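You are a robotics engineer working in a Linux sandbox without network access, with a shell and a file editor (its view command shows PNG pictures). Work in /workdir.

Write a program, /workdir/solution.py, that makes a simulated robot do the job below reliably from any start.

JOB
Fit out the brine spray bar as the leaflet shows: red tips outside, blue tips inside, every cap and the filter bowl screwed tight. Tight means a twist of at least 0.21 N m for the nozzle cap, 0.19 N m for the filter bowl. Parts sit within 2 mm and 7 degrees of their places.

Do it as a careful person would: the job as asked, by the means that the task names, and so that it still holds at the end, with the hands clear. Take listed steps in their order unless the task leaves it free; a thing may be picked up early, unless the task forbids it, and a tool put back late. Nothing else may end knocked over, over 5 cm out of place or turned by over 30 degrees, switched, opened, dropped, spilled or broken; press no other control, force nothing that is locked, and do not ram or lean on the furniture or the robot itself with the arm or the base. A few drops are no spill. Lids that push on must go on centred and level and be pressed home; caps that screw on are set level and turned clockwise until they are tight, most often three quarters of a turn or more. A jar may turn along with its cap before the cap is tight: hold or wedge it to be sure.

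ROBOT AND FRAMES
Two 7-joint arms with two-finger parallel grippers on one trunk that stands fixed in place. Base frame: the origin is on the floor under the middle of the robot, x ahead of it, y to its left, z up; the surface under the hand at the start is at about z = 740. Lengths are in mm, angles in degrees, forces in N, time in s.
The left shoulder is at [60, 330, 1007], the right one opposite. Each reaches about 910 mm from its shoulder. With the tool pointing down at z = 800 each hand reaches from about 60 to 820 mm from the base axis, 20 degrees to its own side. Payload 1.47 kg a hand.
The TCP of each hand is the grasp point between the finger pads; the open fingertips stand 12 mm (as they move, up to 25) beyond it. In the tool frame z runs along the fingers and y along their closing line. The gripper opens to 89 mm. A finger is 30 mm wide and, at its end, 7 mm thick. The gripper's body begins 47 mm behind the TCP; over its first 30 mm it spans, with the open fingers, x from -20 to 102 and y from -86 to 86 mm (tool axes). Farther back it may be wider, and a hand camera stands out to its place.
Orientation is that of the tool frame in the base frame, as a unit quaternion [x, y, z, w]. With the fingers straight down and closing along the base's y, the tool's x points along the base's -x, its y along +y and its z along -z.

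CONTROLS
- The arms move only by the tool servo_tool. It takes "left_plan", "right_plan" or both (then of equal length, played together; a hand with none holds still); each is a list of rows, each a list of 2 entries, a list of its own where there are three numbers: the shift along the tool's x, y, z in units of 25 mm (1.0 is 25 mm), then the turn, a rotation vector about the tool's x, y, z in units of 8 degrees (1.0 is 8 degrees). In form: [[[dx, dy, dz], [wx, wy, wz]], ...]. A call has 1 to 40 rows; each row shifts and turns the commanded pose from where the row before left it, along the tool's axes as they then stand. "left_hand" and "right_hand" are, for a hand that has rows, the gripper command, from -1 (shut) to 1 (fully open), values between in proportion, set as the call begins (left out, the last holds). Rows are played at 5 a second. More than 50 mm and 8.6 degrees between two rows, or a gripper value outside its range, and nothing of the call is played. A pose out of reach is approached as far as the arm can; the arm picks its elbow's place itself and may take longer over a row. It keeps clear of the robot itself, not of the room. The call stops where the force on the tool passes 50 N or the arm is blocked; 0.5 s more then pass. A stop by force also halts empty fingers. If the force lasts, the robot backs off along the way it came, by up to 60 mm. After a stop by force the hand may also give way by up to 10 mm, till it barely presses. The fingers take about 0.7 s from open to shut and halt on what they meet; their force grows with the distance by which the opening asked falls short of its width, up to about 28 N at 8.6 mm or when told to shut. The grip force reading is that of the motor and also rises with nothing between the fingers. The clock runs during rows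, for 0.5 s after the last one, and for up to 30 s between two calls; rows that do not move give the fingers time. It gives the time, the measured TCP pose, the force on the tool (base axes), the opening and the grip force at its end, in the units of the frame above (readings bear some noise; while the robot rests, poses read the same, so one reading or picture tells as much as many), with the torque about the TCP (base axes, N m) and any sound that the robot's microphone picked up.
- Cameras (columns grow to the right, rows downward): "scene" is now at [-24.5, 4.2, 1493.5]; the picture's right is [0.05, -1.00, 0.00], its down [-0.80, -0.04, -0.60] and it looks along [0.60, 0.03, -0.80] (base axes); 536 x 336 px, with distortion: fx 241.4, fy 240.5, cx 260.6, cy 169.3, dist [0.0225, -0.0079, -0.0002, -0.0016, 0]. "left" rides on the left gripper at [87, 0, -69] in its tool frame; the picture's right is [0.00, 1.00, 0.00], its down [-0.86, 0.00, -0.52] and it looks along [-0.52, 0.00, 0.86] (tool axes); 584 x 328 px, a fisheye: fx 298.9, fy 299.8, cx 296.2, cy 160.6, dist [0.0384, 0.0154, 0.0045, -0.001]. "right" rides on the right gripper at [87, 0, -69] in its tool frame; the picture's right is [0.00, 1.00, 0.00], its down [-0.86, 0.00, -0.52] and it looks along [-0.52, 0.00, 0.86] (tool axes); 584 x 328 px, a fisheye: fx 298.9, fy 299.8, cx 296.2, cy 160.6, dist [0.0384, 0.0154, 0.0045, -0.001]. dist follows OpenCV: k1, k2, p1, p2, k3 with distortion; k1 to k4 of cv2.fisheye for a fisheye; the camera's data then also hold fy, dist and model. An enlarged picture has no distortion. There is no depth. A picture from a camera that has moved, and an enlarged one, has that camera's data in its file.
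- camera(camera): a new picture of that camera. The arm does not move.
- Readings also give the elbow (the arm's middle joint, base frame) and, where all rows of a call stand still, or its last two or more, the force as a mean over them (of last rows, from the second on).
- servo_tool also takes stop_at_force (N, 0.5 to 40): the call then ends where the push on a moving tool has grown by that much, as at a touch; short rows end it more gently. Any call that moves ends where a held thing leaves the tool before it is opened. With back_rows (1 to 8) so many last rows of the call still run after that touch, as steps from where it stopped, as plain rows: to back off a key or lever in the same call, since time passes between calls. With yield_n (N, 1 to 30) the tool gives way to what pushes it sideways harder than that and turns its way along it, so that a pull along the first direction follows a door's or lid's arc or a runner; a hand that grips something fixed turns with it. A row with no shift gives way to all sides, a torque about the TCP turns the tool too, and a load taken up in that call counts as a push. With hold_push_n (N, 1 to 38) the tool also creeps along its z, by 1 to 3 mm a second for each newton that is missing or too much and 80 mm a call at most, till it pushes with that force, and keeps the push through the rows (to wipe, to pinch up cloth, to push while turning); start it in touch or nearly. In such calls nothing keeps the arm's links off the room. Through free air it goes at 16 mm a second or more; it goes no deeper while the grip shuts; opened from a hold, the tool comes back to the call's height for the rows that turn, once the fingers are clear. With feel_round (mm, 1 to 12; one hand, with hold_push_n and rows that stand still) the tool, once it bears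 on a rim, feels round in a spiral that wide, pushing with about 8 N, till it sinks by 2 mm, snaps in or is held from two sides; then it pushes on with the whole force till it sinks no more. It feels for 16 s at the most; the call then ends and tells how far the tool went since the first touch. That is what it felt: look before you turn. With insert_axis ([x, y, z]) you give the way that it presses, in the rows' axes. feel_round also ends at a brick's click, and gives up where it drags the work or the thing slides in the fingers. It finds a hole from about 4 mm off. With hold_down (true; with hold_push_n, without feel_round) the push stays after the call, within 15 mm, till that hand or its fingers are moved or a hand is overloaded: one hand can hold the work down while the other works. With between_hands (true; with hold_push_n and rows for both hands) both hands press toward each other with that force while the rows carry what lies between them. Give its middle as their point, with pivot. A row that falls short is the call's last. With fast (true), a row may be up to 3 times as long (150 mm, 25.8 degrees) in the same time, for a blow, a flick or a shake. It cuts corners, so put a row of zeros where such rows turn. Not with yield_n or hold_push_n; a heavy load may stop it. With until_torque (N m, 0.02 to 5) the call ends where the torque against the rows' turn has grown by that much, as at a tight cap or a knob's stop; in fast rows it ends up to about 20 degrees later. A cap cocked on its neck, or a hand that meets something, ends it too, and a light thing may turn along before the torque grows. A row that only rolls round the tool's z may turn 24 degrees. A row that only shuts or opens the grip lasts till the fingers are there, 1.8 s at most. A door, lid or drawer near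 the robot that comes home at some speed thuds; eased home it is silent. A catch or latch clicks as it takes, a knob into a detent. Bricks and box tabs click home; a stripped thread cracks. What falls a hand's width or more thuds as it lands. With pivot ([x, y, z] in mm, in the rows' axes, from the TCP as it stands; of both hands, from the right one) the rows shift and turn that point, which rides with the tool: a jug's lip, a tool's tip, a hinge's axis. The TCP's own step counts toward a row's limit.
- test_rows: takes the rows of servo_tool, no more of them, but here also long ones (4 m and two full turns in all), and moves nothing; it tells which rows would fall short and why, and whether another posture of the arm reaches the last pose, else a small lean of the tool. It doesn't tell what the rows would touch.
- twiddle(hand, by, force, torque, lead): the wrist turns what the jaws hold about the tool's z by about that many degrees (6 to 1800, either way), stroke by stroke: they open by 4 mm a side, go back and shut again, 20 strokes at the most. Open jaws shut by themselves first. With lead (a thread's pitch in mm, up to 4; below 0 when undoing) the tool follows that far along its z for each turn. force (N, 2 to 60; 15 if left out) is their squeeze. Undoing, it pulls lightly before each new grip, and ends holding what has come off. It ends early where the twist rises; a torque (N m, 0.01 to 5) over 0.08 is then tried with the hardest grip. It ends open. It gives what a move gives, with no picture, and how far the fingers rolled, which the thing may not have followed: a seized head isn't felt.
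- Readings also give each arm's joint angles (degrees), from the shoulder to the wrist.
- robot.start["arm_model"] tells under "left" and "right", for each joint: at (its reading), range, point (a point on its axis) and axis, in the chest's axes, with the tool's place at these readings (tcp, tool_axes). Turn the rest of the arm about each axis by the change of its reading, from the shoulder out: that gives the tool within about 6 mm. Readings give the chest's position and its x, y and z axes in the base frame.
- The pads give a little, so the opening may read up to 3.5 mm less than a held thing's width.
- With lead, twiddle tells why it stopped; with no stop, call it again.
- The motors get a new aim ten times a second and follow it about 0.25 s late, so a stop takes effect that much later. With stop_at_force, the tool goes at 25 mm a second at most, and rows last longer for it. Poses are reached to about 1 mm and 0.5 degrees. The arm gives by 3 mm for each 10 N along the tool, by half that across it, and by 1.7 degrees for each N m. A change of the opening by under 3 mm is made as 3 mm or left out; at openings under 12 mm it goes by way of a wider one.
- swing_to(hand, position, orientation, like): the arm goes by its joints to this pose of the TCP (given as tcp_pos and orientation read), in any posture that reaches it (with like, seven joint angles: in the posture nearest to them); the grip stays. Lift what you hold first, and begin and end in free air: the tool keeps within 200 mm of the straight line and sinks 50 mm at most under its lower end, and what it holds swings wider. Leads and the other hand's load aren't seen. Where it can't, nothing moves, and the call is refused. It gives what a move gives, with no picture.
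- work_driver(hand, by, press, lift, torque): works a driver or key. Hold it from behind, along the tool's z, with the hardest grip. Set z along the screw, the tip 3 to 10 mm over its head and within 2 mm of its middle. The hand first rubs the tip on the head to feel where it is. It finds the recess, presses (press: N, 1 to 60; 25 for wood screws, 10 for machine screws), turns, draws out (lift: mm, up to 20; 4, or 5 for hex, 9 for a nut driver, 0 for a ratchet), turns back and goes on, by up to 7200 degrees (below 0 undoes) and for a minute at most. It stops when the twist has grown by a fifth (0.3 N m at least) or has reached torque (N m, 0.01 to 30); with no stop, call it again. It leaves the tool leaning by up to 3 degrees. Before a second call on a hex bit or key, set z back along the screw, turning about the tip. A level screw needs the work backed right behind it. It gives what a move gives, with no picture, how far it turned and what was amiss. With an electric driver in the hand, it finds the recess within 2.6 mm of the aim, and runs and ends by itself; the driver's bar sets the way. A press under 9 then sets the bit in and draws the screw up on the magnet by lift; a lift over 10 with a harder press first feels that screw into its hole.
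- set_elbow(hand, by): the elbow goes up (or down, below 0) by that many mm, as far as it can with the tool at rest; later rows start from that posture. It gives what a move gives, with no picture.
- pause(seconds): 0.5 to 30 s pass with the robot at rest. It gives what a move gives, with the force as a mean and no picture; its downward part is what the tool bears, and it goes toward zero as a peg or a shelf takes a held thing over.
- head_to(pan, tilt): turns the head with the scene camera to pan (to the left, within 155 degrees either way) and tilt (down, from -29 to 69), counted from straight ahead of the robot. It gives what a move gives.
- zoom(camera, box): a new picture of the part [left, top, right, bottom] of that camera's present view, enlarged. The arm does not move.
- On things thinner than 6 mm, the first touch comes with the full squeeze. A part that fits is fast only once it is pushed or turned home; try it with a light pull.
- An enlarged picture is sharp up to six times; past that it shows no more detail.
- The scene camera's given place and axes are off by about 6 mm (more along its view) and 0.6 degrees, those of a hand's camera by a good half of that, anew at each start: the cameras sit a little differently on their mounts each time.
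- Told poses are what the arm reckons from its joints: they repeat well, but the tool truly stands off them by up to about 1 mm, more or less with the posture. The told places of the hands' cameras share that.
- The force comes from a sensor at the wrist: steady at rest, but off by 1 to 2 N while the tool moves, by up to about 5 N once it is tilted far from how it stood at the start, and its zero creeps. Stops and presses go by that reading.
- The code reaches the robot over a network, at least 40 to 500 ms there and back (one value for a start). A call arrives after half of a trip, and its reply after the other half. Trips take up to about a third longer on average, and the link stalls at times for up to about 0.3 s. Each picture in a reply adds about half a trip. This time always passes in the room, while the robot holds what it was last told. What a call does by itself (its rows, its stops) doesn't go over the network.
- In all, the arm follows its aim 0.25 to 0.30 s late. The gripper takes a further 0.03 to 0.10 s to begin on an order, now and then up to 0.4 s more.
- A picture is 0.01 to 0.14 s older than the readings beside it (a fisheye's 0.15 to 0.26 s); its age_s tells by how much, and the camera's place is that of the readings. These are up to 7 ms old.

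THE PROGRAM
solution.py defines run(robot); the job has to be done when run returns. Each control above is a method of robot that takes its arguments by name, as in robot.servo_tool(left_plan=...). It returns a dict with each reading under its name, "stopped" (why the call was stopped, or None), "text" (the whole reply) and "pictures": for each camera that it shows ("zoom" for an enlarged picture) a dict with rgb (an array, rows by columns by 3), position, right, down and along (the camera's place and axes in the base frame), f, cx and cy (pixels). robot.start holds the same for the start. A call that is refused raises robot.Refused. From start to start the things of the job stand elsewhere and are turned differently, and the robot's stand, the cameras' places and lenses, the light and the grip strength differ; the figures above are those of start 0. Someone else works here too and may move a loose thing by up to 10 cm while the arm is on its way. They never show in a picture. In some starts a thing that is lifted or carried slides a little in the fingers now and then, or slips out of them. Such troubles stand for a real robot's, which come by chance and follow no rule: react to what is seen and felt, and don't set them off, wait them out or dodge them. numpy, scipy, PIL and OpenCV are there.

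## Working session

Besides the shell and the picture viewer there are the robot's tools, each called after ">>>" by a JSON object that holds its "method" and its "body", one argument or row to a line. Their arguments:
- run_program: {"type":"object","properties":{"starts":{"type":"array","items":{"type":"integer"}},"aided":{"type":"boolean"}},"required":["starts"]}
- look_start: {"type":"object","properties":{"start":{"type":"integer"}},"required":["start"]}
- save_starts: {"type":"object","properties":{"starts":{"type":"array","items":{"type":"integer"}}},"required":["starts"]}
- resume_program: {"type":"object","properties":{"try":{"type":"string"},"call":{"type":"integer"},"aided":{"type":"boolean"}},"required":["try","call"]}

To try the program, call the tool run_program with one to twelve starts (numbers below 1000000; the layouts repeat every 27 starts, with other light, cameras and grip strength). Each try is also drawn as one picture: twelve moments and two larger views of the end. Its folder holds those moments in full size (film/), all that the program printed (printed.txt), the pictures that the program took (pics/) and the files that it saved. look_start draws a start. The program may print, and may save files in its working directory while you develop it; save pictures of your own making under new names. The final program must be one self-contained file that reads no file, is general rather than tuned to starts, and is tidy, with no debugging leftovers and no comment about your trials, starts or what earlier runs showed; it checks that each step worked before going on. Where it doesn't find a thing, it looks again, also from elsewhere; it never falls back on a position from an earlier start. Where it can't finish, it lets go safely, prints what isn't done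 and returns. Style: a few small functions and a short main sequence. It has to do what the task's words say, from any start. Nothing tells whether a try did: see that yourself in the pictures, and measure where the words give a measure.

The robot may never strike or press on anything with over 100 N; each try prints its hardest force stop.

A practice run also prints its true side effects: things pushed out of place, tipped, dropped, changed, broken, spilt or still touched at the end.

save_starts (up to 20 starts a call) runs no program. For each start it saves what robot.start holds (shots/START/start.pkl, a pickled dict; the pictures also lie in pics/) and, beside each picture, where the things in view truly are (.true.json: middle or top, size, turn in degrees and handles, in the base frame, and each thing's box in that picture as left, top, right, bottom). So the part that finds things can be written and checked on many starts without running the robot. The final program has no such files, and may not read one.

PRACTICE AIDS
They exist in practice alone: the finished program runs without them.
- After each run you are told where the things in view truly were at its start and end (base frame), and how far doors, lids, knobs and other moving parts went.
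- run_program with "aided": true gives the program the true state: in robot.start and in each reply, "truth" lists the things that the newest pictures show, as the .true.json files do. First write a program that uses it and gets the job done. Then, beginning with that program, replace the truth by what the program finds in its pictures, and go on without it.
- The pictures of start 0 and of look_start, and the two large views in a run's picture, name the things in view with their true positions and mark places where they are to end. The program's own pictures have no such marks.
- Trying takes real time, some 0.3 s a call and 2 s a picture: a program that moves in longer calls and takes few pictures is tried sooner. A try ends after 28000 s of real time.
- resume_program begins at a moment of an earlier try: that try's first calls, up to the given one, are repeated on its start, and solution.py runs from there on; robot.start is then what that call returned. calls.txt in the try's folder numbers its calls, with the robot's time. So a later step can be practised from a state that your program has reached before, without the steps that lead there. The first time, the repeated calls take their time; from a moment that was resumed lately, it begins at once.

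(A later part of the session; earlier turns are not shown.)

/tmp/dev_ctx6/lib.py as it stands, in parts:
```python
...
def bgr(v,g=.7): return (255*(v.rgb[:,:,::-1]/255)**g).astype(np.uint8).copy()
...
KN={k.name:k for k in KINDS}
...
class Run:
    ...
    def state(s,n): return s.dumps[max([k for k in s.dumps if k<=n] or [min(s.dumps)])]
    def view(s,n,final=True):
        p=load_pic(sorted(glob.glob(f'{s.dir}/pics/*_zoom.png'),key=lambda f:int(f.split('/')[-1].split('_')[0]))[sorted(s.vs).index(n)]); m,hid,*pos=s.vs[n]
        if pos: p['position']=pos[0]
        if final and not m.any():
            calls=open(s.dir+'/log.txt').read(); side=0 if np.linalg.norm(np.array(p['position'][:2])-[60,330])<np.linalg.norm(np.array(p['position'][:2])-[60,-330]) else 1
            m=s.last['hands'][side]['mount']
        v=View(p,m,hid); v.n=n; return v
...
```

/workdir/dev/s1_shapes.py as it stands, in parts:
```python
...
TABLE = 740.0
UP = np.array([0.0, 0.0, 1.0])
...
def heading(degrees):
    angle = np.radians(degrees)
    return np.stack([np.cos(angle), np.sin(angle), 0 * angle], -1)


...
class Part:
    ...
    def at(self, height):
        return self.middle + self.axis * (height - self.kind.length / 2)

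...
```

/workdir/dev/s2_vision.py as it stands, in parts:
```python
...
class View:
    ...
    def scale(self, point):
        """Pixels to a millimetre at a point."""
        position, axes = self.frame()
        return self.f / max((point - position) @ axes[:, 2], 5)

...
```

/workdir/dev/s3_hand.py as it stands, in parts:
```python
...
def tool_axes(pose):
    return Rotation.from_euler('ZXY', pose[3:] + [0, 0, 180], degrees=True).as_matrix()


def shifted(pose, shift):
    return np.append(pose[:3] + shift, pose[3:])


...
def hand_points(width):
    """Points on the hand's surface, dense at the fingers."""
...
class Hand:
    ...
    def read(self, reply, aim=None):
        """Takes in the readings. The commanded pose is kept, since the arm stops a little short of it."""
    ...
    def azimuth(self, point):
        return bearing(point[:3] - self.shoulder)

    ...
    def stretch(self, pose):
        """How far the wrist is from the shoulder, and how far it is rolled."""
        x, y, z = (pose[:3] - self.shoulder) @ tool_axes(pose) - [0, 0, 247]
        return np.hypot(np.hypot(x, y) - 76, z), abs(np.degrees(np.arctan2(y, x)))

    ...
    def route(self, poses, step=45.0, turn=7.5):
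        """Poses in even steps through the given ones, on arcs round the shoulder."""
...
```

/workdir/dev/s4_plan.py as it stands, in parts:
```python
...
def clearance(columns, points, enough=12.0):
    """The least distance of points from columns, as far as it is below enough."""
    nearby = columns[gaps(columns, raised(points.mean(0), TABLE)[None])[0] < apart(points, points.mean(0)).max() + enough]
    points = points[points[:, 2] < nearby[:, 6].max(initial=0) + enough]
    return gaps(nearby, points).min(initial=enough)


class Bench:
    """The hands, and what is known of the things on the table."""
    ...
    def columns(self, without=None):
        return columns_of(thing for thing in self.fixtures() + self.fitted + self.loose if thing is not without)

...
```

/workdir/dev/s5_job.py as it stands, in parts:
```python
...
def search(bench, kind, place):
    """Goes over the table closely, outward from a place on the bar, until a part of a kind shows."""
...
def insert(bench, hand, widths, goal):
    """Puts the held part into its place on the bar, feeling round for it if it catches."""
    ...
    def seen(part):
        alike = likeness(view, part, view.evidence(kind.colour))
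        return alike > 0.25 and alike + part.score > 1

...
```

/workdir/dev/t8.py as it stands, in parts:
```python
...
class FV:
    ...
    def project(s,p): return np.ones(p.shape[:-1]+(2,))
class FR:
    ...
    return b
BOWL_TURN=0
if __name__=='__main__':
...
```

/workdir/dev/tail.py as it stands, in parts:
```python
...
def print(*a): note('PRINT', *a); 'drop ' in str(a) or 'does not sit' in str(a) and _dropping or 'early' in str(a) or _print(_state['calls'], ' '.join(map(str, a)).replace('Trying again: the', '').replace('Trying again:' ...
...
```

View /workdir/v/a.png

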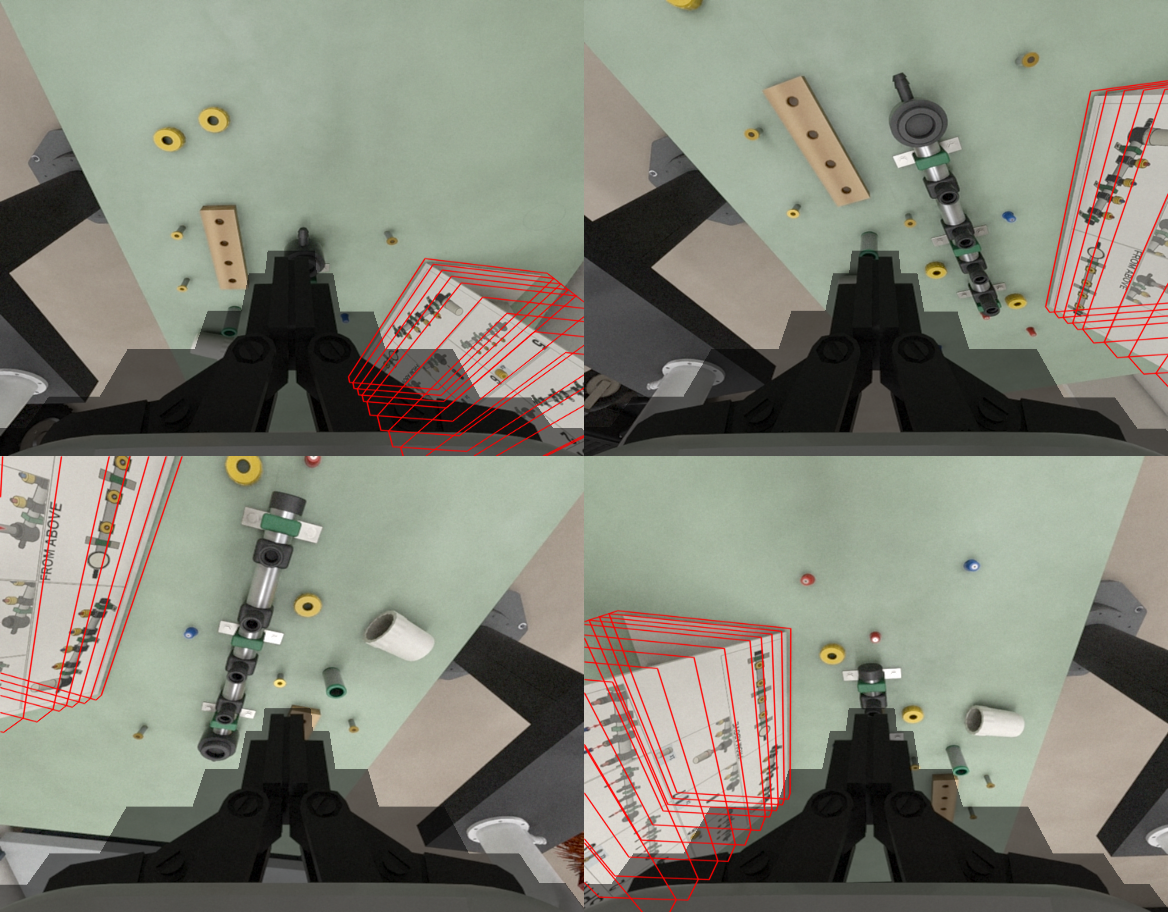

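```bash
cd /workdir; export OMP_NUM_THREADS=1; cat >> dev/t8.py <<'E'
def restore(r,n):
    s=r.state(n); b=Bench(FR(r.start%27))
    for k in 'bar block leaflet loose fitted'.split(): setattr(b,k,s[k])
    b.views=[FV()]; b.misses=list(s.get('misses',[]))
    for h,d in zip(b.hands,s['hands']):
        for k in 'mount seats pose aim width joints parked held'.split(): setattr(h,k,d[k])
    b.park=lambda h: setattr(h,'parked',True)
    return b
E
python3 - <<'E'
s=open('dev/t8.py').read()
i=s.index('def restore'); j=s.index('BOWL_TURN=0')
open('dev/t8.py','w').write(s[:j]+s[i:]+s[j:i])
E
cat > /tmp/a.py <<'E'
import sys; sys.path.insert(0,'dev')
from t8 import *
r=Run('030_start8'); b=restore(r,100); h=b.hands[0]
def diag(start,end,w):
  pts=hand_points(w); cols=b.columns()
  for H,det in list(product((115,150),(0,80,160)))+[(285,0)]:
    ab=lambda p: shifted(p,UP*(H-(p[2]+(pts@tool_axes(p)[2]).min()-TABLE)))
    e=[ab(start),ab(end)]; way=[e[0],*[shifted(p,-det*heading(b.leaflet.yaw+90)) for p in e if det],e[1]]
    R=h.route(way,20,10)
    print(H,det,[round(clearance(cols,pts@tool_axes(p).T+p[:3])) for p in R][::2],round(max(h.stretch(p)[0] for p in R)),round(max(h.stretch(p)[1] for p in R)))
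diag(np.array([532.6,168,815,30,0,0.]),np.array([699.5,25.3,844,30,0,0.]),15)
diag(np.array([532.6,168,815,30,0,0.]),np.array([699.5,25.3,844,60,0,0.]),15)
print(h.azimuth(np.array([699.5,25.3,0])),h.azimuth(np.array([532.6,168,0])))
E
python3 /tmp/a.py;  W=210 dev/lg 030_start8 84 95 "detect|place_fix" | head; W=210 dev/lg 026_start8 84 108 "detect|place_fix" | grep -E "take|feel"
```

```text
115 0 [12, 12, 12, 12, 12, 12, 12] 644 131
115 80 [12, 12, 12, 12, 12, 12, 12, 12, 12, 12, 12, 12] 644 131
115 160 [12, 12, 12, 12, 12, 12, 12, 12, 12, 12, 12, 12, 12, 12, 12, 12] 644 131
150 0 [12, 12, 12, 12, 12, 12, 12] 651 131
150 80 [12, 12, 12, 12, 12, 12, 12, 12, 12, 12, 12, 12] 651 131
150 160 [12, 12, 12, 12, 12, 12, 12, 12, 12, 12, 12, 12, 12, 12, 12, 12] 651 131
285 0 [12, 12, 12, 12, 12, 12, 12] 696 131
115 0 [12, 12, 12, 12, 12, 12, 12] 644 131
115 80 [12, 12, 12, 12, 12, 12, 12, 12, 12, 12, 12, 12] 644 131
115 160 [12, 12, 12, 12, 12, 12, 12, 12, 12, 12, 12, 12, 12, 12, 12, 12] 644 131
150 0 [12, 12, 12, 12, 12, 12, 12] 651 131
150 80 [12, 12, 12, 12, 12, 12, 12, 12, 12, 12, 12, 12] 651 131
150 160 [12, 12, 12, 12, 12, 12, 12, 12, 12, 12, 12, 12, 12, 12, 12, 12] 651 131
285 0 [12, 12, 12, 12, 12, 12, 12] 696 131
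-25.471748564870737 -18.912378415454928
 84 197 find_landmark V84 -> <bore of a nozzle [701.53, 25.52, 817.27] t0.0 b57 s0.96> 
 84 197 <calibrate -> None [0.21, -1.26, -2.01, 0.03, -0.08, -0.04] {95: array([699.6, 24.6, 740. ])} 
 84 197 > take_stock 
 84 197 <take_stock -> None 
 84 197 <get_ready -> True 
 84 197 > fit strainer 95
 85 197 choose_grasp <strainer [530.07, 168.65, 754.0] t0.0 b-174 s0.81> 95 -> (G[left [530.1 168.7 785.1 30. 0. 0. ] rel49 (27, 15) held[-0. -0. 31.1] c5], Goal[[699.6 24.6] 95 0.0]) (2.4s)
 86 207 > look_at left [530.1 168.7 785.1 30. 0. 0. ] <strainer [530.07, 168.65, 754.0] t0.0 b-174 s0.81>
 89 211 <look_at -> <strainer [532.48, 167.34, 754.0] t0.0 b29 s0.90> 
 90 211 choose_grasp <strainer [532.48, 167.34, 754.0] t0.0 b29 s0.90> 95 -> (G[left [532.5 167.3 785.1 30. 0. 0. ] rel49 (27, 15) held[0. 0. 31.1] c5], Goal[[699.6 24.6] 95 0.0]) (2.6s)
 84 186 > take_stock 
 84 186 <take_stock -> None 
 90 197 > take G[left [531.9 167. 785.1 40.1 0. 0. ] rel59 (27, 15) held[0. -0. 31.1]]
 108 230 feel [700. 24.5 867.7 30. 0.5 -0.2] -> False at [699.2 24.4 868. 29.9 0.4 -0.2] w14.8 F[0.0, 0.2, -0.3] Tz0.01 q[-15.4, 80.7, -119.7] e1098 
```

```bash
cd /workdir; W=250 dev/lg 030_start18 745 770 "detect|place_fix|grip|refine"; W=250 dev/lg 030_start18 975 1000 "detect|place_fix|grip|refine" | cut -c1-200;  W=210 dev/lg 030_start18 1060 1135 "detect|place_fix|grip|look_at|take_stock|choose"
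```

```text
 745 1323 choose_grasp <cap [665.32, 80.89, 748.0] t0.0 b-79 s0.97> 175 -> (G[right [667.2 82. 768.6 209.9 0. 12. ] rel176 (43, 31) held[-6.4 -0. 19.7] c5], Goal[[599.3 -104.6] 175 0.0]) (2.1s)
 746 1324 > look_at right [667.2 82. 768.6 209.9 0. 12. ] <cap [665.32, 80.89, 748.0] t0.0 b-79 s0.97>
 748 1332 <look_at -> <cap [664.61, 79.82, 748.0] t0.0 b25 s1.00> 
 751 1342 choose_grasp <cap [664.61, 79.82, 748.0] t0.0 b25 s1.00> 175 -> (G[left [664.6 79.8 767.7 219.9 0. 0. ] rel242 (43, 31) held[-0. -0. 19.7] c4], Goal[[600.1 -105.1] 175 0.0]) (1.8s)
 751 1342 > take G[left [664.6 79.8 767.7 219.9 0. 0. ] rel242 (43, 31) held[-0. -0. 19.7] c4]
 754 1350 elbow [-57.0, 82.8, 87.6] e1125 -> at [664.1 79.9 877.5 219.9 0. -0.3] w43.5 F[-0.6, -0.1, -0.2] Tz-0.02 q[-40.6, 74.8, 81.9] e1157
 761 1360 settle [663.7 78. 767.7 219.9 0. 0. ] -> None at [663.6 77.8 767.4 219.9 0.1 -0.1] w43.5 F[-0.5, 0.0, 0.1] Tz0.0 q[-47.0, 64.3, 85.2] e1115 
 764 1364 > insert left (43, 31) Goal[[600.1 -105.1] 175 0.0]
 766 1368 ! insert Trouble('the left hand did not get to where it was sent')
 766 1368 PRINT Trying again: the left hand did not get to where it was sent.
 766 1368 > put_away left
 768 1375 elbow [-85.8, 92.3, -68.6] e1033 -> at [680.6 269.7 808.1 70.2 -0.2 -0. ] w32.0 F[-0.7, -0.2, -0.1] Tz0.0 q[-16.2, 54.0, -94.8] e1194
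 769 1379 stopped: in row 18 (left hand): the force on the tool changed by as much as 
 977 1781 DROP <cap [534.28, -360.09, 863.51] t0.1 b132 s0.96> bar [429.9 -64.8]
 979 1784 ! insert Trouble('drop cap')
 979 1784 PRINT The cap left the fingers early; looking whether it fell into its place.
 982 1788 ! inspect Trouble('the cap does not sit in its place')
 982 1788 PRINT Trying again: the cap does not sit in its place.
 982 1788 > take_stock 
 986 1800 elbow [-38.7, 91.8, -66.4] e1227 -> at [600.1 191.5 1051. 75.6 0.2 0.3] w43.2 F[-0.4, -0.4, 0.1] Tz0.0 q[-17.5, 83.6, -78.8] e1264
 989 1804 ! take_stock Trouble('the left hand did not get to where it was sent')
 989 1804 PRINT Trying again: the left hand did not get to where it was sent.
 989 1804 > take_stock 
 991 1808 elbow [-55.6, 101.7, -57.8] e1182 -> at [599.7 191.7 1050.6 75.9 0.1 0.1] w0.0 F[-0.4, -0.4, -0.2] Tz0.0 q[-18.0, 83.4, -78.2] e1264
 994 1811 ! take_stock Trouble('the left hand did not get to where it was sent')
 994 1811 PRINT Trying again: the left hand did not get to where it was sent.
 994 1811 > take_stock 
 996 1815 elbow [-56.7, 102.6, -57.5] e1180 -> at [600.3 191.3 1050.4 75.9 -0.1 0.1] w0.0 F[-0.5, -0.8, -0.7] Tz0.01 q[-18.1, 83.2, -78.0] e1264
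1000 1820 elbow [-61.3, 106.4, -66.4] e1163 -> at [601.4 21.9 1050.7 60.3 -0.1 0.3] w0.0 F[-0.5, -0.4, -0.2] Tz0.0 q[-58.2, 105.0, -67.3] e1168
1060 1910 settle [400.2 -307.7 769.9 271.3 0. 60. ] -> None at [400. -307.4 770. 271.3 0. 59.9] w43.2 F[-1.8, 0.2, 1.0] Tz-0.22 q[57.5, 73.2, -163.3] e1252 
1063 1914 > insert right (43, 31) Goal[[599.2 -264.6] 335 0.0]
1066 1920 elbow [-38.2, 73.2, -51.8] e1243 -> at [599.6 -251.3 883.1 269.9 -0.1 -29.7] w31.5 F[-1.7, 0.0, 0.5] Tz0.14 q[-38.1, 73.2, -51.8] e1243
1067 1920 refine V1067 <cap [599.56, -264.84, 870.7] t0.1 b63 s0.68> -> <cap [599.64, -264.75, 870.65] t0.2 b33 s0.90> 
1067 1920 examine_load -> None <cap [-5.5, 0.08, 17.49] t150.4 b180 s0.90>[-0.495, 0.002, -0.869] 
1069 1923 elbow [-38.1, 73.2, -51.8] e1243 -> at [599.6 -251.3 883.1 269.9 -0.1 -29.7] w31.5 F[-1.7, 0.0, 0.6] Tz0.14 q[-38.1, 73.2, -51.8] e1243
1070 1926 feel [599.1 -251.1 847.5 270. 0.1 -29.6] -> False at [599.6 -251.3 846.2 269.9 -0.1 -29.7] w31.5 F[-1.8, 0.1, 1.2] Tz0.15 q[-39.9, 69.5, -49.2] e1233 
1074 1929 settle [599.1 -251.1 843.5 270. 0.1 -29.6] -> None at [599.8 -251.6 843. 270. 0.1 -29.3] w31.5 F[-1.6, 0.3, 1.1] Tz0.14 q[-39.8, 68.7, -49.2] e1233 
1075 1931 stopped: in row 7 (right hand): the force on the tool changed by as much as 
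1075 1931 feel [599.1 -251.1 829.5 270. 0.1 -29.6] -> True at [599.5 -251.3 839.1 269.8 0. -29.5] w31.5 F[-1.8, -0.6, 1.6] Tz0.16 q[-40.1, 68.6, -48.6] e1232 
1076 1939 ROUND the right tool went since the first touch: [-1.6, -2.3, 0.3] stopped in row 2 (right hand): it sank and bears again, or is held from two sides; the commanded pose is now the measured one [598.0,
1080 1945 elbow [-37.9, 72.8, -52.0] e1244 -> at [598.9 -251.5 883.4 270.1 0.1 -29.6] w31.5 F[-1.1, -0.1, 0.8] Tz0.1 q[-37.9, 72.8, -52.0] e1244
1081 1945 refine V1081 <cap [599.02, -264.92, 870.91] t0.1 b-47 s0.90> -> <cap [598.94, -264.97, 870.94] t0.1 b-25 s0.93> 
1081 1945 examine_load -> None <cap [-5.56, 0.0, 17.49] t150.4 b180 s0.93>[-0.495, 0.003, -0.869] 
1083 1948 elbow [-37.9, 72.8, -52.0] e1244 -> at [598.9 -251.5 883.4 270.1 0.1 -29.6] w31.5 F[-1.1, -0.1, 0.9] Tz0.09 q[-37.9, 72.8, -52.0] e1244
1084 1950 feel [599.2 -251.1 847.4 270. 0.2 -29.6] -> False at [599.2 -251.8 846.6 270.1 0.1 -29.6] w31.5 F[-1.7, 0.3, 0.7] Tz0.14 q[-39.6, 69.1, -49.5] e1234 
1088 1953 settle [599.2 -251.1 843.4 270. 0.2 -29.6] -> None at [598.5 -251. 844. 270.1 0.1 -29.6] w31.5 F[-1.4, 0.0, 1.4] Tz0.13 q[-39.7, 68.8, -49.1] e1234 
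1089 1955 stopped: in row 7 (right hand): the force on the tool changed by as much as 
1089 1955 feel [599.2 -251.1 829.4 270. 0.2 -29.6] -> True at [599.5 -251.2 839.2 270. 0.2 -29.7] w31.5 F[-1.5, -0.3, 1.1] Tz0.13 q[-40.1, 68.4, -48.6] e1232 
1090 1963 ROUND the right tool went since the first touch: [-1.4, -1.8, 0.3] stopped in row 2 (right hand): it sank and bears again, or is held from two sides; the commanded pose is now the measured one [597.9,
1094 1969 elbow [-37.6, 72.9, -51.8] e1244 -> at [599.2 -251.2 883.1 269.6 0.1 -29.7] w31.5 F[-1.5, 0.0, 1.1] Tz0.13 q[-37.6, 72.9, -51.8] e1244
1095 1969 refine V1095 <cap [599.13, -264.69, 870.66] t0.1 b12 s0.93> -> <cap [599.21, -264.77, 870.7] t0.2 b3 s0.93> 
1095 1969 examine_load -> None <cap [-5.66, 0.08, 17.49] t150.3 b179 s0.93>[-0.495, 0.005, -0.869] 
1097 1972 elbow [-37.6, 72.9, -51.9] e1244 -> at [598.8 -251.2 883.9 269.6 0.1 -29.7] w31.5 F[-1.8, -0.1, 1.0] Tz0.14 q[-37.5, 72.9, -51.9] e1244
1098 1974 feel [599.1 -251. 847.4 270. 0.3 -29.7] -> False at [599.3 -251. 846.5 270.3 0.1 -29.7] w31.5 F[-2.2, -0.2, 0.9] Tz0.18 q[-39.4, 68.9, -49.6] e1234 
1102 1977 settle [599.1 -251. 843.4 270. 0.3 -29.7] -> None at [598.9 -251.2 843.7 269.6 0.2 -29.7] w31.5 F[-1.1, -0.2, 1.3] Tz0.11 q[-39.4, 68.8, -49.0] e1233 
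1103 1980 stopped: in row 8 (right hand): the force on the tool changed by as much as 
1103 1980 feel [599.1 -251. 829.4 270. 0.3 -29.7] -> True at [599.9 -251.2 839. 269.7 0.3 -29.8] w31.5 F[-1.8, 0.2, 1.6] Tz0.13 q[-39.7, 68.4, -48.5] e1232 
1104 1987 ROUND the right tool went since the first touch: [-1.6, -1.6, 0.2] stopped in row 2 (right hand): it sank and bears again, or is held from two sides; the commanded pose is now the measured one [598.0,
1105 1989 ! insert Trouble('the cap does not go into its place')
1105 1989 PRINT Trying again: the cap does not go into its place.
1105 1989 > put_away right
1108 1998 elbow [46.1, 42.7, 49.7] e1300 -> at [397.5 -449.9 808.7 60. -0.1 -29.4] w31.5 F[-2.0, 0.2, 1.1] Tz-0.12 q[46.1, 42.7, 49.7] e1300
1109 2002 stopped: in row 19 (right hand): the force on the tool changed by as much as 
1118 2020 elbow [-36.1, 94.0, 108.1] e1212 -> at [600.2 57.3 1051. 243.3 -0.1 -0.4] w0.0 F[-0.3, -0.5, -0.2] Tz0.0 q[-31.3, 92.1, 106.0] e1219
1133 2045 > take G[right [399.4 -447. 771.2 59.9 0. -30. ] rel79 (43, 31) held[3.5 0. 24.8] c28]
```

```bash
cd /workdir; export OMP_NUM_THREADS=1; for s in 11 15 17 18; do echo "== $s"; grep -E "DROP <cap|look_at -> <cap.* t(9|18)|refine V[0-9]* <cap.* t(9|18).* -> |PRINT Trying again: (the cap does not go|there)" runs/030_start$s/log.txt | awk '{k=$1 $3; if (k!=p) print; p=k}' | sed 's/  */ /g; s/refine \(V[0-9]*\) <.*> ->/\1/; s/PRINT Trying again://' | awk '{$2=""; print}' | cut -c1-75 | paste - - | column -t -s$'\t'; done
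```

```text
== 11
== 15
== 17
== 18bash: column: command not found
bash: column: command not found
bash: column: command not found
bash: column: command not found
```

```bash
cd /workdir; export OMP_NUM_THREADS=1; cat > /tmp/a.py <<'E'
import sys,re; sys.path.insert(0,'dev')
from t8 import *
ims=[]
for st in (11,15,17,18):
    r=Run(f'030_start{st}'); L=open(r.dir+'/log.txt').read().split('\n'); seen=set()
    for l in L:
        m=re.search(r'^ *(\d+).*(look_at -> |refine V\d+ <.*> -> )<(cap|blue tip|red tip) \[([^\]]*)\] t(9\d|8\d)\S* b(\S+) s(\S+)>',l)
        if m and m[1] not in seen:
            n=int(m[1]); seen.add(m[1]); k=KN[m[3]]; mid=np.array(eval(m[4])); 
            if mid[2]>765: continue
            v=r.view(n); p=Part(k,mid,heading(float(m[6]))*np.cos(np.radians(k.lying[1]))+UP*np.sin(np.radians(k.lying[1])))
            u=v.project(mid); h=int(k.radius*2*v.scale(mid)); im=cv2.resize(cv2.getRectSubPix(bgr(v),(2*h,2*h),tuple(map(float,u))),(150,150),interpolation=cv2.INTER_CUBIC)
            a=(v.project(p.at(k.length+8))-u)*75/h+75; cv2.arrowedLine(im,(75,75),tuple(int(x) for x in a),(255,0,255),1,cv2.LINE_AA)
            cv2.putText(im,f'{st}:{n} {m[2][0]} {m[7]}',(2,12),0,.45,(0,0,255),1); ims.append(im)
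print(len(ims)); ims=ims[:72]; ims+= [ims[0]*0]*(-len(ims)%9)
cv2.imwrite('v/a.png',np.vstack([np.hstack(ims[i:i+9]) for i in range(0,len(ims),9)]))
E
rm -f v/a.png; python3 /tmp/a.py
```

```text
87
```

View /workdir/v/a.png

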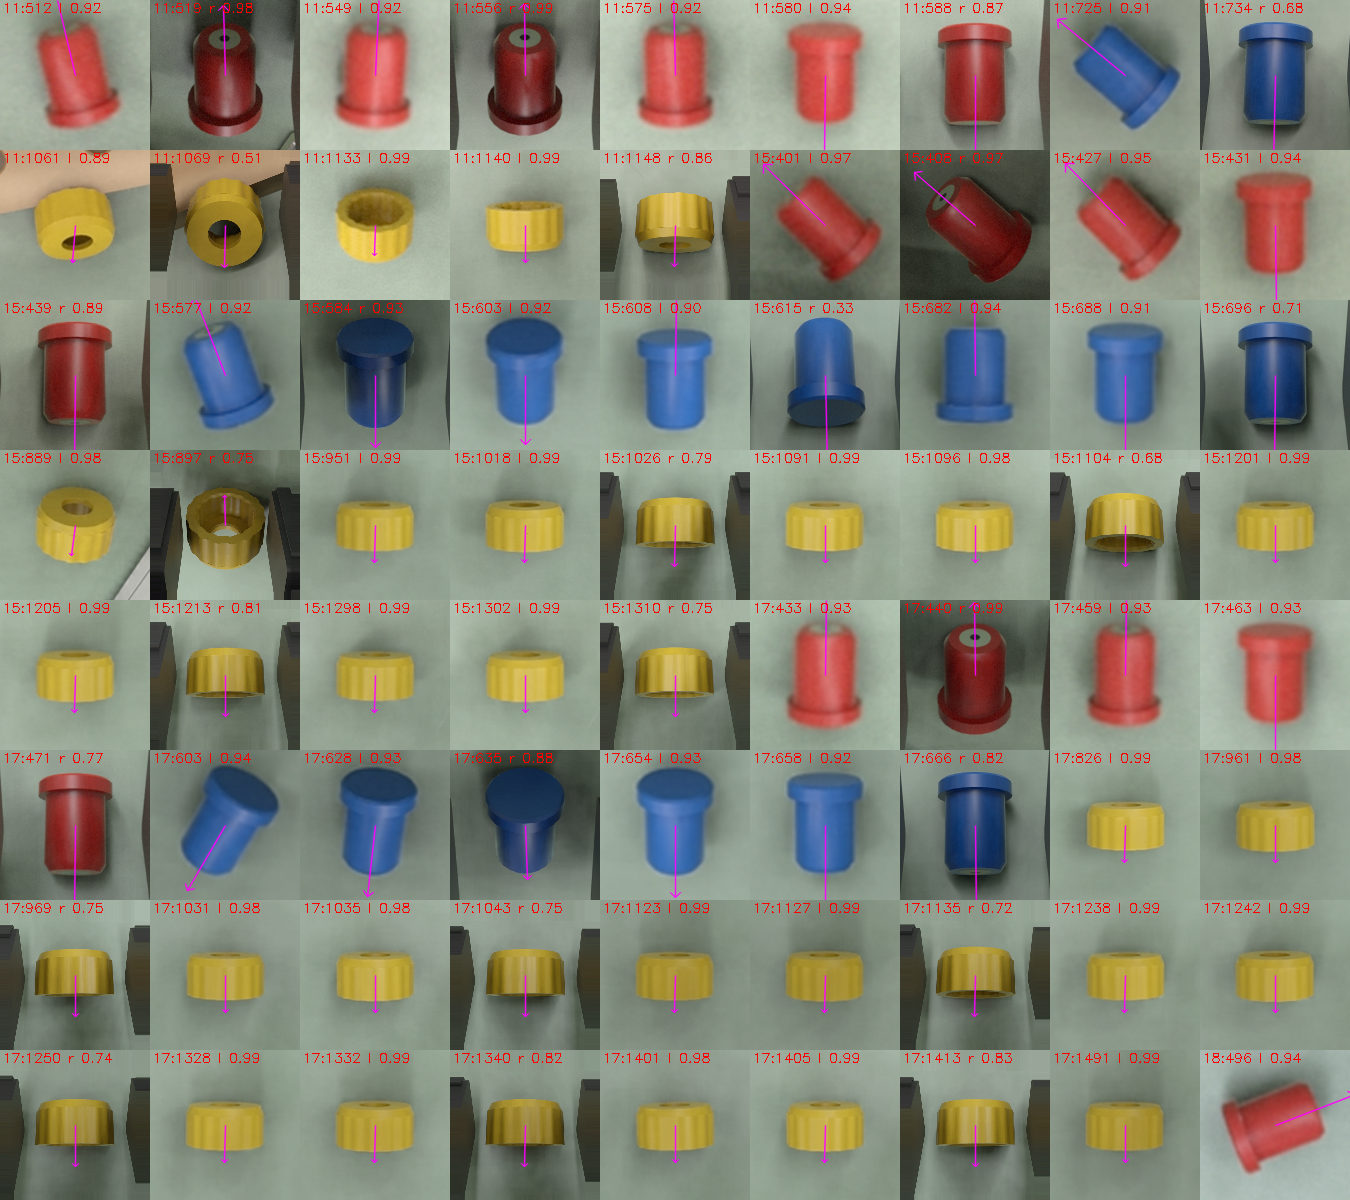

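```bash
cd /workdir; ls; ls dev; wc -l dev/s*.py; cat dev/build.sh
```

```text
__pycache__
dev
montage.py
pics
runs
shots
solution.py
start0
v
base.py
build.sh
c1.py
cam.py
e1.py
e10.py
e11.py
e2.py
e3.py
e4.py
e5.py
e6.py
e7.py
e8.py
e9.py
ed.py
exp.py
lg
lib.py
m1.py
m2.py
m3.py
m3b.py
m4.py
m5.py
m6.py
m7.py
m8.py
metro.py
mot.py
s1_shapes.py
s2_vision.py
s3_hand.py
s4_plan.py
s5_job.py
show.py
t1.py
t10.py
t11.py
t12.py
t2.py
t3.py
t4.py
t5.py
t6.py
t7.py
t8.py
t9.py
tail.py
truths.py
x0.npy
x1.py
x2.py
x3.npy
x3b.npy
x4.py
x5.py
x6.py
x7.py
  192 dev/s1_shapes.py
  352 dev/s2_vision.py
  188 dev/s3_hand.py
  309 dev/s4_plan.py
  400 dev/s5_job.py
   10 dev/show.py
 1451 total
#!/bin/bash
# build.sh [final | experiment.py]
cd /workdir
if [ "$1" = final ]; then cat dev/s[0-9]_*.py > solution.py; else cat dev/s[0-9]_*.py dev/tail.py $1 > solution.py; fi
python3 -m py_compile solution.py && wc -l solution.py
```

```bash
cd /workdir; cat dev/s1_shapes.py
```

```text
"""Fits out the brine spray bar: strainers, red tips, blue tips, caps, filter screen, filter bowl.

Lengths are in mm and angles in degrees, in the base frame unless a comment says otherwise.
"""
import heapq
from collections import Counter
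from dataclasses import dataclass, replace
from functools import lru_cache
from itertools import chain, product

import cv2
import numpy as np
from scipy.ndimage import gaussian_filter1d
from scipy.optimize import least_squares
from scipy.spatial.transform import Rotation

TABLE = 740.0
UP = np.array([0.0, 0.0, 1.0])


class Trouble(Exception):
    """A step did not work out."""


# ---------------------------------------------------------------- shapes

def unit(vector):
    return vector / np.linalg.norm(vector, axis=-1, keepdims=True)


def heading(degrees):
    angle = np.radians(degrees)
    return np.stack([np.cos(angle), np.sin(angle), 0 * angle], -1)


def bearing(vector):
    return np.degrees(np.arctan2(vector[..., 1], vector[..., 0]))


def spun(vector):
    """The rotation matrix of a rotation vector in degrees."""
    return Rotation.from_rotvec(vector, degrees=True).as_matrix()


def apart(a, b):
    """The level distance between points."""
    return np.linalg.norm((a - b)[..., :2], axis=-1)


def wrapped(degrees):
    return (degrees + 180) % 360 - 180


def raised(point, z):
    return np.array([point[0], point[1], z])


def corners(boxes):
    """The eight corners of each box (x0, x1, y0, y1, z0, z1)."""
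    return np.array([[(x, y, z) for x in b[0:2] for y in b[2:4] for z in b[4:6]] for b in boxes], float)


COLOURED, GREY, HOLLOW = 1, 2, 3


@dataclass(frozen=True)
class Kind:
    """A part as it stands when fitted. Heights count from its foot; mouth, seat and home from the table."""
    name: str
    colour: str
    pieces: tuple           # cone pieces: lower radius, lower height, upper radius, upper height, surface
    disc: tuple             # radius and surface of the disc on its top
    lying: tuple = ()       # on its side: height of its middle over the table and slope of its axis
    holds: tuple = ()       # standing: heights that the pads may hold, and how far the fingertips pass them
    side_holds: tuple = ()  # the same for it on its side
    rights: float = 0       # the tilt from which it drops onto its foot
    topples: float = 30     # the slope of its axis from which it drops onto its side
    mouth: float = 0        # where its foot is when it meets the bar, ...
    seat: float = 0         # ... when the fingers let go, ...
    home: float = 0         # ... and at the end
    pitch: float = 0        # of its thread
    screw_hold: tuple = ()  # the hold for turning it

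    @property
    def length(self):
        return self.pieces[-1][3]

    @property
    def radius(self):
        return max(max(piece[0], piece[2]) for piece in self.pieces)

    @property
    def thinnest(self):
        return min(self.length, *(2 * piece[0] for piece in self.pieces))

    def width(self, height):
        return 2 * max(np.interp(height, p[1:4:2], p[0:4:2], 0, 0) for p in self.pieces)


STRAINER = Kind('strainer', 'yellow',
                ((4.7, 0, 5, 2.2, COLOURED), (5, 2.2, 5, 25.6, GREY), (7.5, 25.6, 7.5, 28, COLOURED)),
                (3.5, GREY), (6.4, 5), ((27, 7),), ((27, 4.5),), mouth=76, seat=62, home=48)
RED_TIP = Kind('red tip', 'red',
               ((7.1, 0, 7.5, 2.4, COLOURED), (6, 2.4, 6, 16, COLOURED), (6, 16, 5, 18, COLOURED)),
               (3, GREY), (6.7, -6), ((12, 5),), ((13, 4),), rights=25, mouth=78, seat=76, home=76)
BLUE_TIP = replace(RED_TIP, name='blue tip', colour='blue')
CAP = Kind('cap', 'yellow', ((15.7, 0, 15.7, 13, COLOURED), (15, 13, 15, 16, COLOURED)),
           (6.5, HOLLOW), (15.8, 0), ((10, 7),), ((8, 7),), rights=30, topples=15, mouth=80, seat=71, home=66, pitch=2, screw_hold=(10, 17))
SCREEN = Kind('filter screen', 'green',
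              ((12.5, 0, 12.5, 4, COLOURED), (12, 4, 12, 56, GREY), (12.5, 56, 12.5, 60, COLOURED)),
              (9.5, HOLLOW), (12.5, 0), ((42, 16), (52, 12)), ((38, 10), (20, 4)), mouth=62, seat=52, home=52)
BOWL = Kind('filter bowl', 'grey',
            ((26.7, 0, 26.7, 16, COLOURED), (25.3, 16, 22.3, 66, COLOURED), (22.3, 66, 18, 68, COLOURED)),
            (1, COLOURED), (25.4, -4), ((11, 7),), ((44, 17), (34, 5), (9, 10)), mouth=66, seat=60.5, home=52, pitch=2.5, screw_hold=(11, 7))
KINDS = (STRAINER, RED_TIP, BLUE_TIP, CAP, SCREEN, BOWL)
BORE = Kind('bore of a nozzle', 'shade', ((8.08, 0, 8.08, 0.01, COLOURED),), (1, COLOURED))

# Fixed things as boxes in their own frames: x along the thing, z over the table. Boxes with a square foot are round.
HEAD, NOZZLES, CLAMPS, RIM = 0, (95, 175, 255, 335), (52, 215, 373), 78
BAR = ([(-55, -27, -6, 6, 27, 41), (27, 385, -12.5, 12.5, 21, 47), (380, 396, -15, 15, 19, 49),
        (-27, 27, -27, 27, 0, 50), (-22, 22, -22, 22, 50, 63)]
       + [box for x in NOZZLES for box in ((x - 13, x + 13, -17, 17, 17, 51), (x - 11, x + 11, -11, 11, 51, RIM))]
       + [box for x in CLAMPS for box in ((x - 7, x + 7, -18, 18, 0, 52), (x - 9, x + 9, -42, 42, 0, 6))])
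BLOCK = [(-91, 91, -23, 23, 0, 19)]
LEAFLET = [(-215, 215, z / 2 - 3, 200, z, z + 15 + 15 * (z > 45)) for z in (0, 15, 30, 45, *range(60, 270, 30))]


@dataclass
class Fixture:
    boxes: list
    origin: np.ndarray
    yaw: float

    def world(self, points):
        return self.origin + np.asarray(points, float) @ spun(self.yaw * UP).T

    def columns(self):
        """The room that it takes, seen from above: x, y, yaw, half length, half width, radius and top."""
        for x0, x1, y0, y1, _, z1 in self.boxes:
            x, y, top = self.world([(x0 + x1) / 2, (y0 + y1) / 2, z1])
            length, width = (x1 - x0) / 2, (y1 - y0) / 2
            yield (x, y, 0, 0, 0, width, top) if length == width else (x, y, self.yaw, length, width, 0, top)


@dataclass(eq=False)
class Part:
    kind: Kind
    middle: np.ndarray
    axis: np.ndarray
    score: float = 0.0

    def at(self, height):
        return self.middle + self.axis * (height - self.kind.length / 2)

    @property
    def tilt(self):
        return np.degrees(np.arccos(np.clip(self.axis[2], -1, 1)))

    @property
    def aloft(self):
        return self.middle[2] > TABLE + 45

    def moved(self, turn, shift):
        return replace(self, middle=turn @ self.middle + shift, axis=turn @ self.axis)

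    def ring(self, radius, height, count=48):
        across = unit(np.cross(self.axis, [0.6, 0.64, 0.48]))
        spokes = heading(np.arange(count) * 360 / count)[:, :2] @ [across, np.cross(self.axis, across)]
        return self.at(height) + radius * spokes

    def hull(self):
        return np.vstack([self.ring(r, h, 16) for p in self.kind.pieces for r, h in (p[0:2], p[2:4])])

    def columns(self):
        radius, length, top = self.kind.radius, self.kind.length / 2, self.hull()[:, 2].max()
        shape = (length, radius, 0) if 30 < self.tilt < 150 else (length * np.hypot(*self.axis[:2]), 0, radius)
        yield (*self.middle[:2], bearing(self.axis), *shape, top)


def standing(kind, foot):
    return Part(kind, foot + UP * kind.length / 2, UP)


def rest_poses(kind, place):
    """The ways in which a part can rest on the table."""
    height, slope = kind.lying
    upright = standing(kind, raised(place, TABLE))
    axes = heading(np.arange(0, 360, 15)) * np.cos(np.radians(slope)) + UP * np.sin(np.radians(slope))
    flipped = [] if kind is SCREEN else [replace(upright, axis=-UP)]
    return [upright] + flipped + [Part(kind, raised(place, TABLE + height), axis) for axis in axes]
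```

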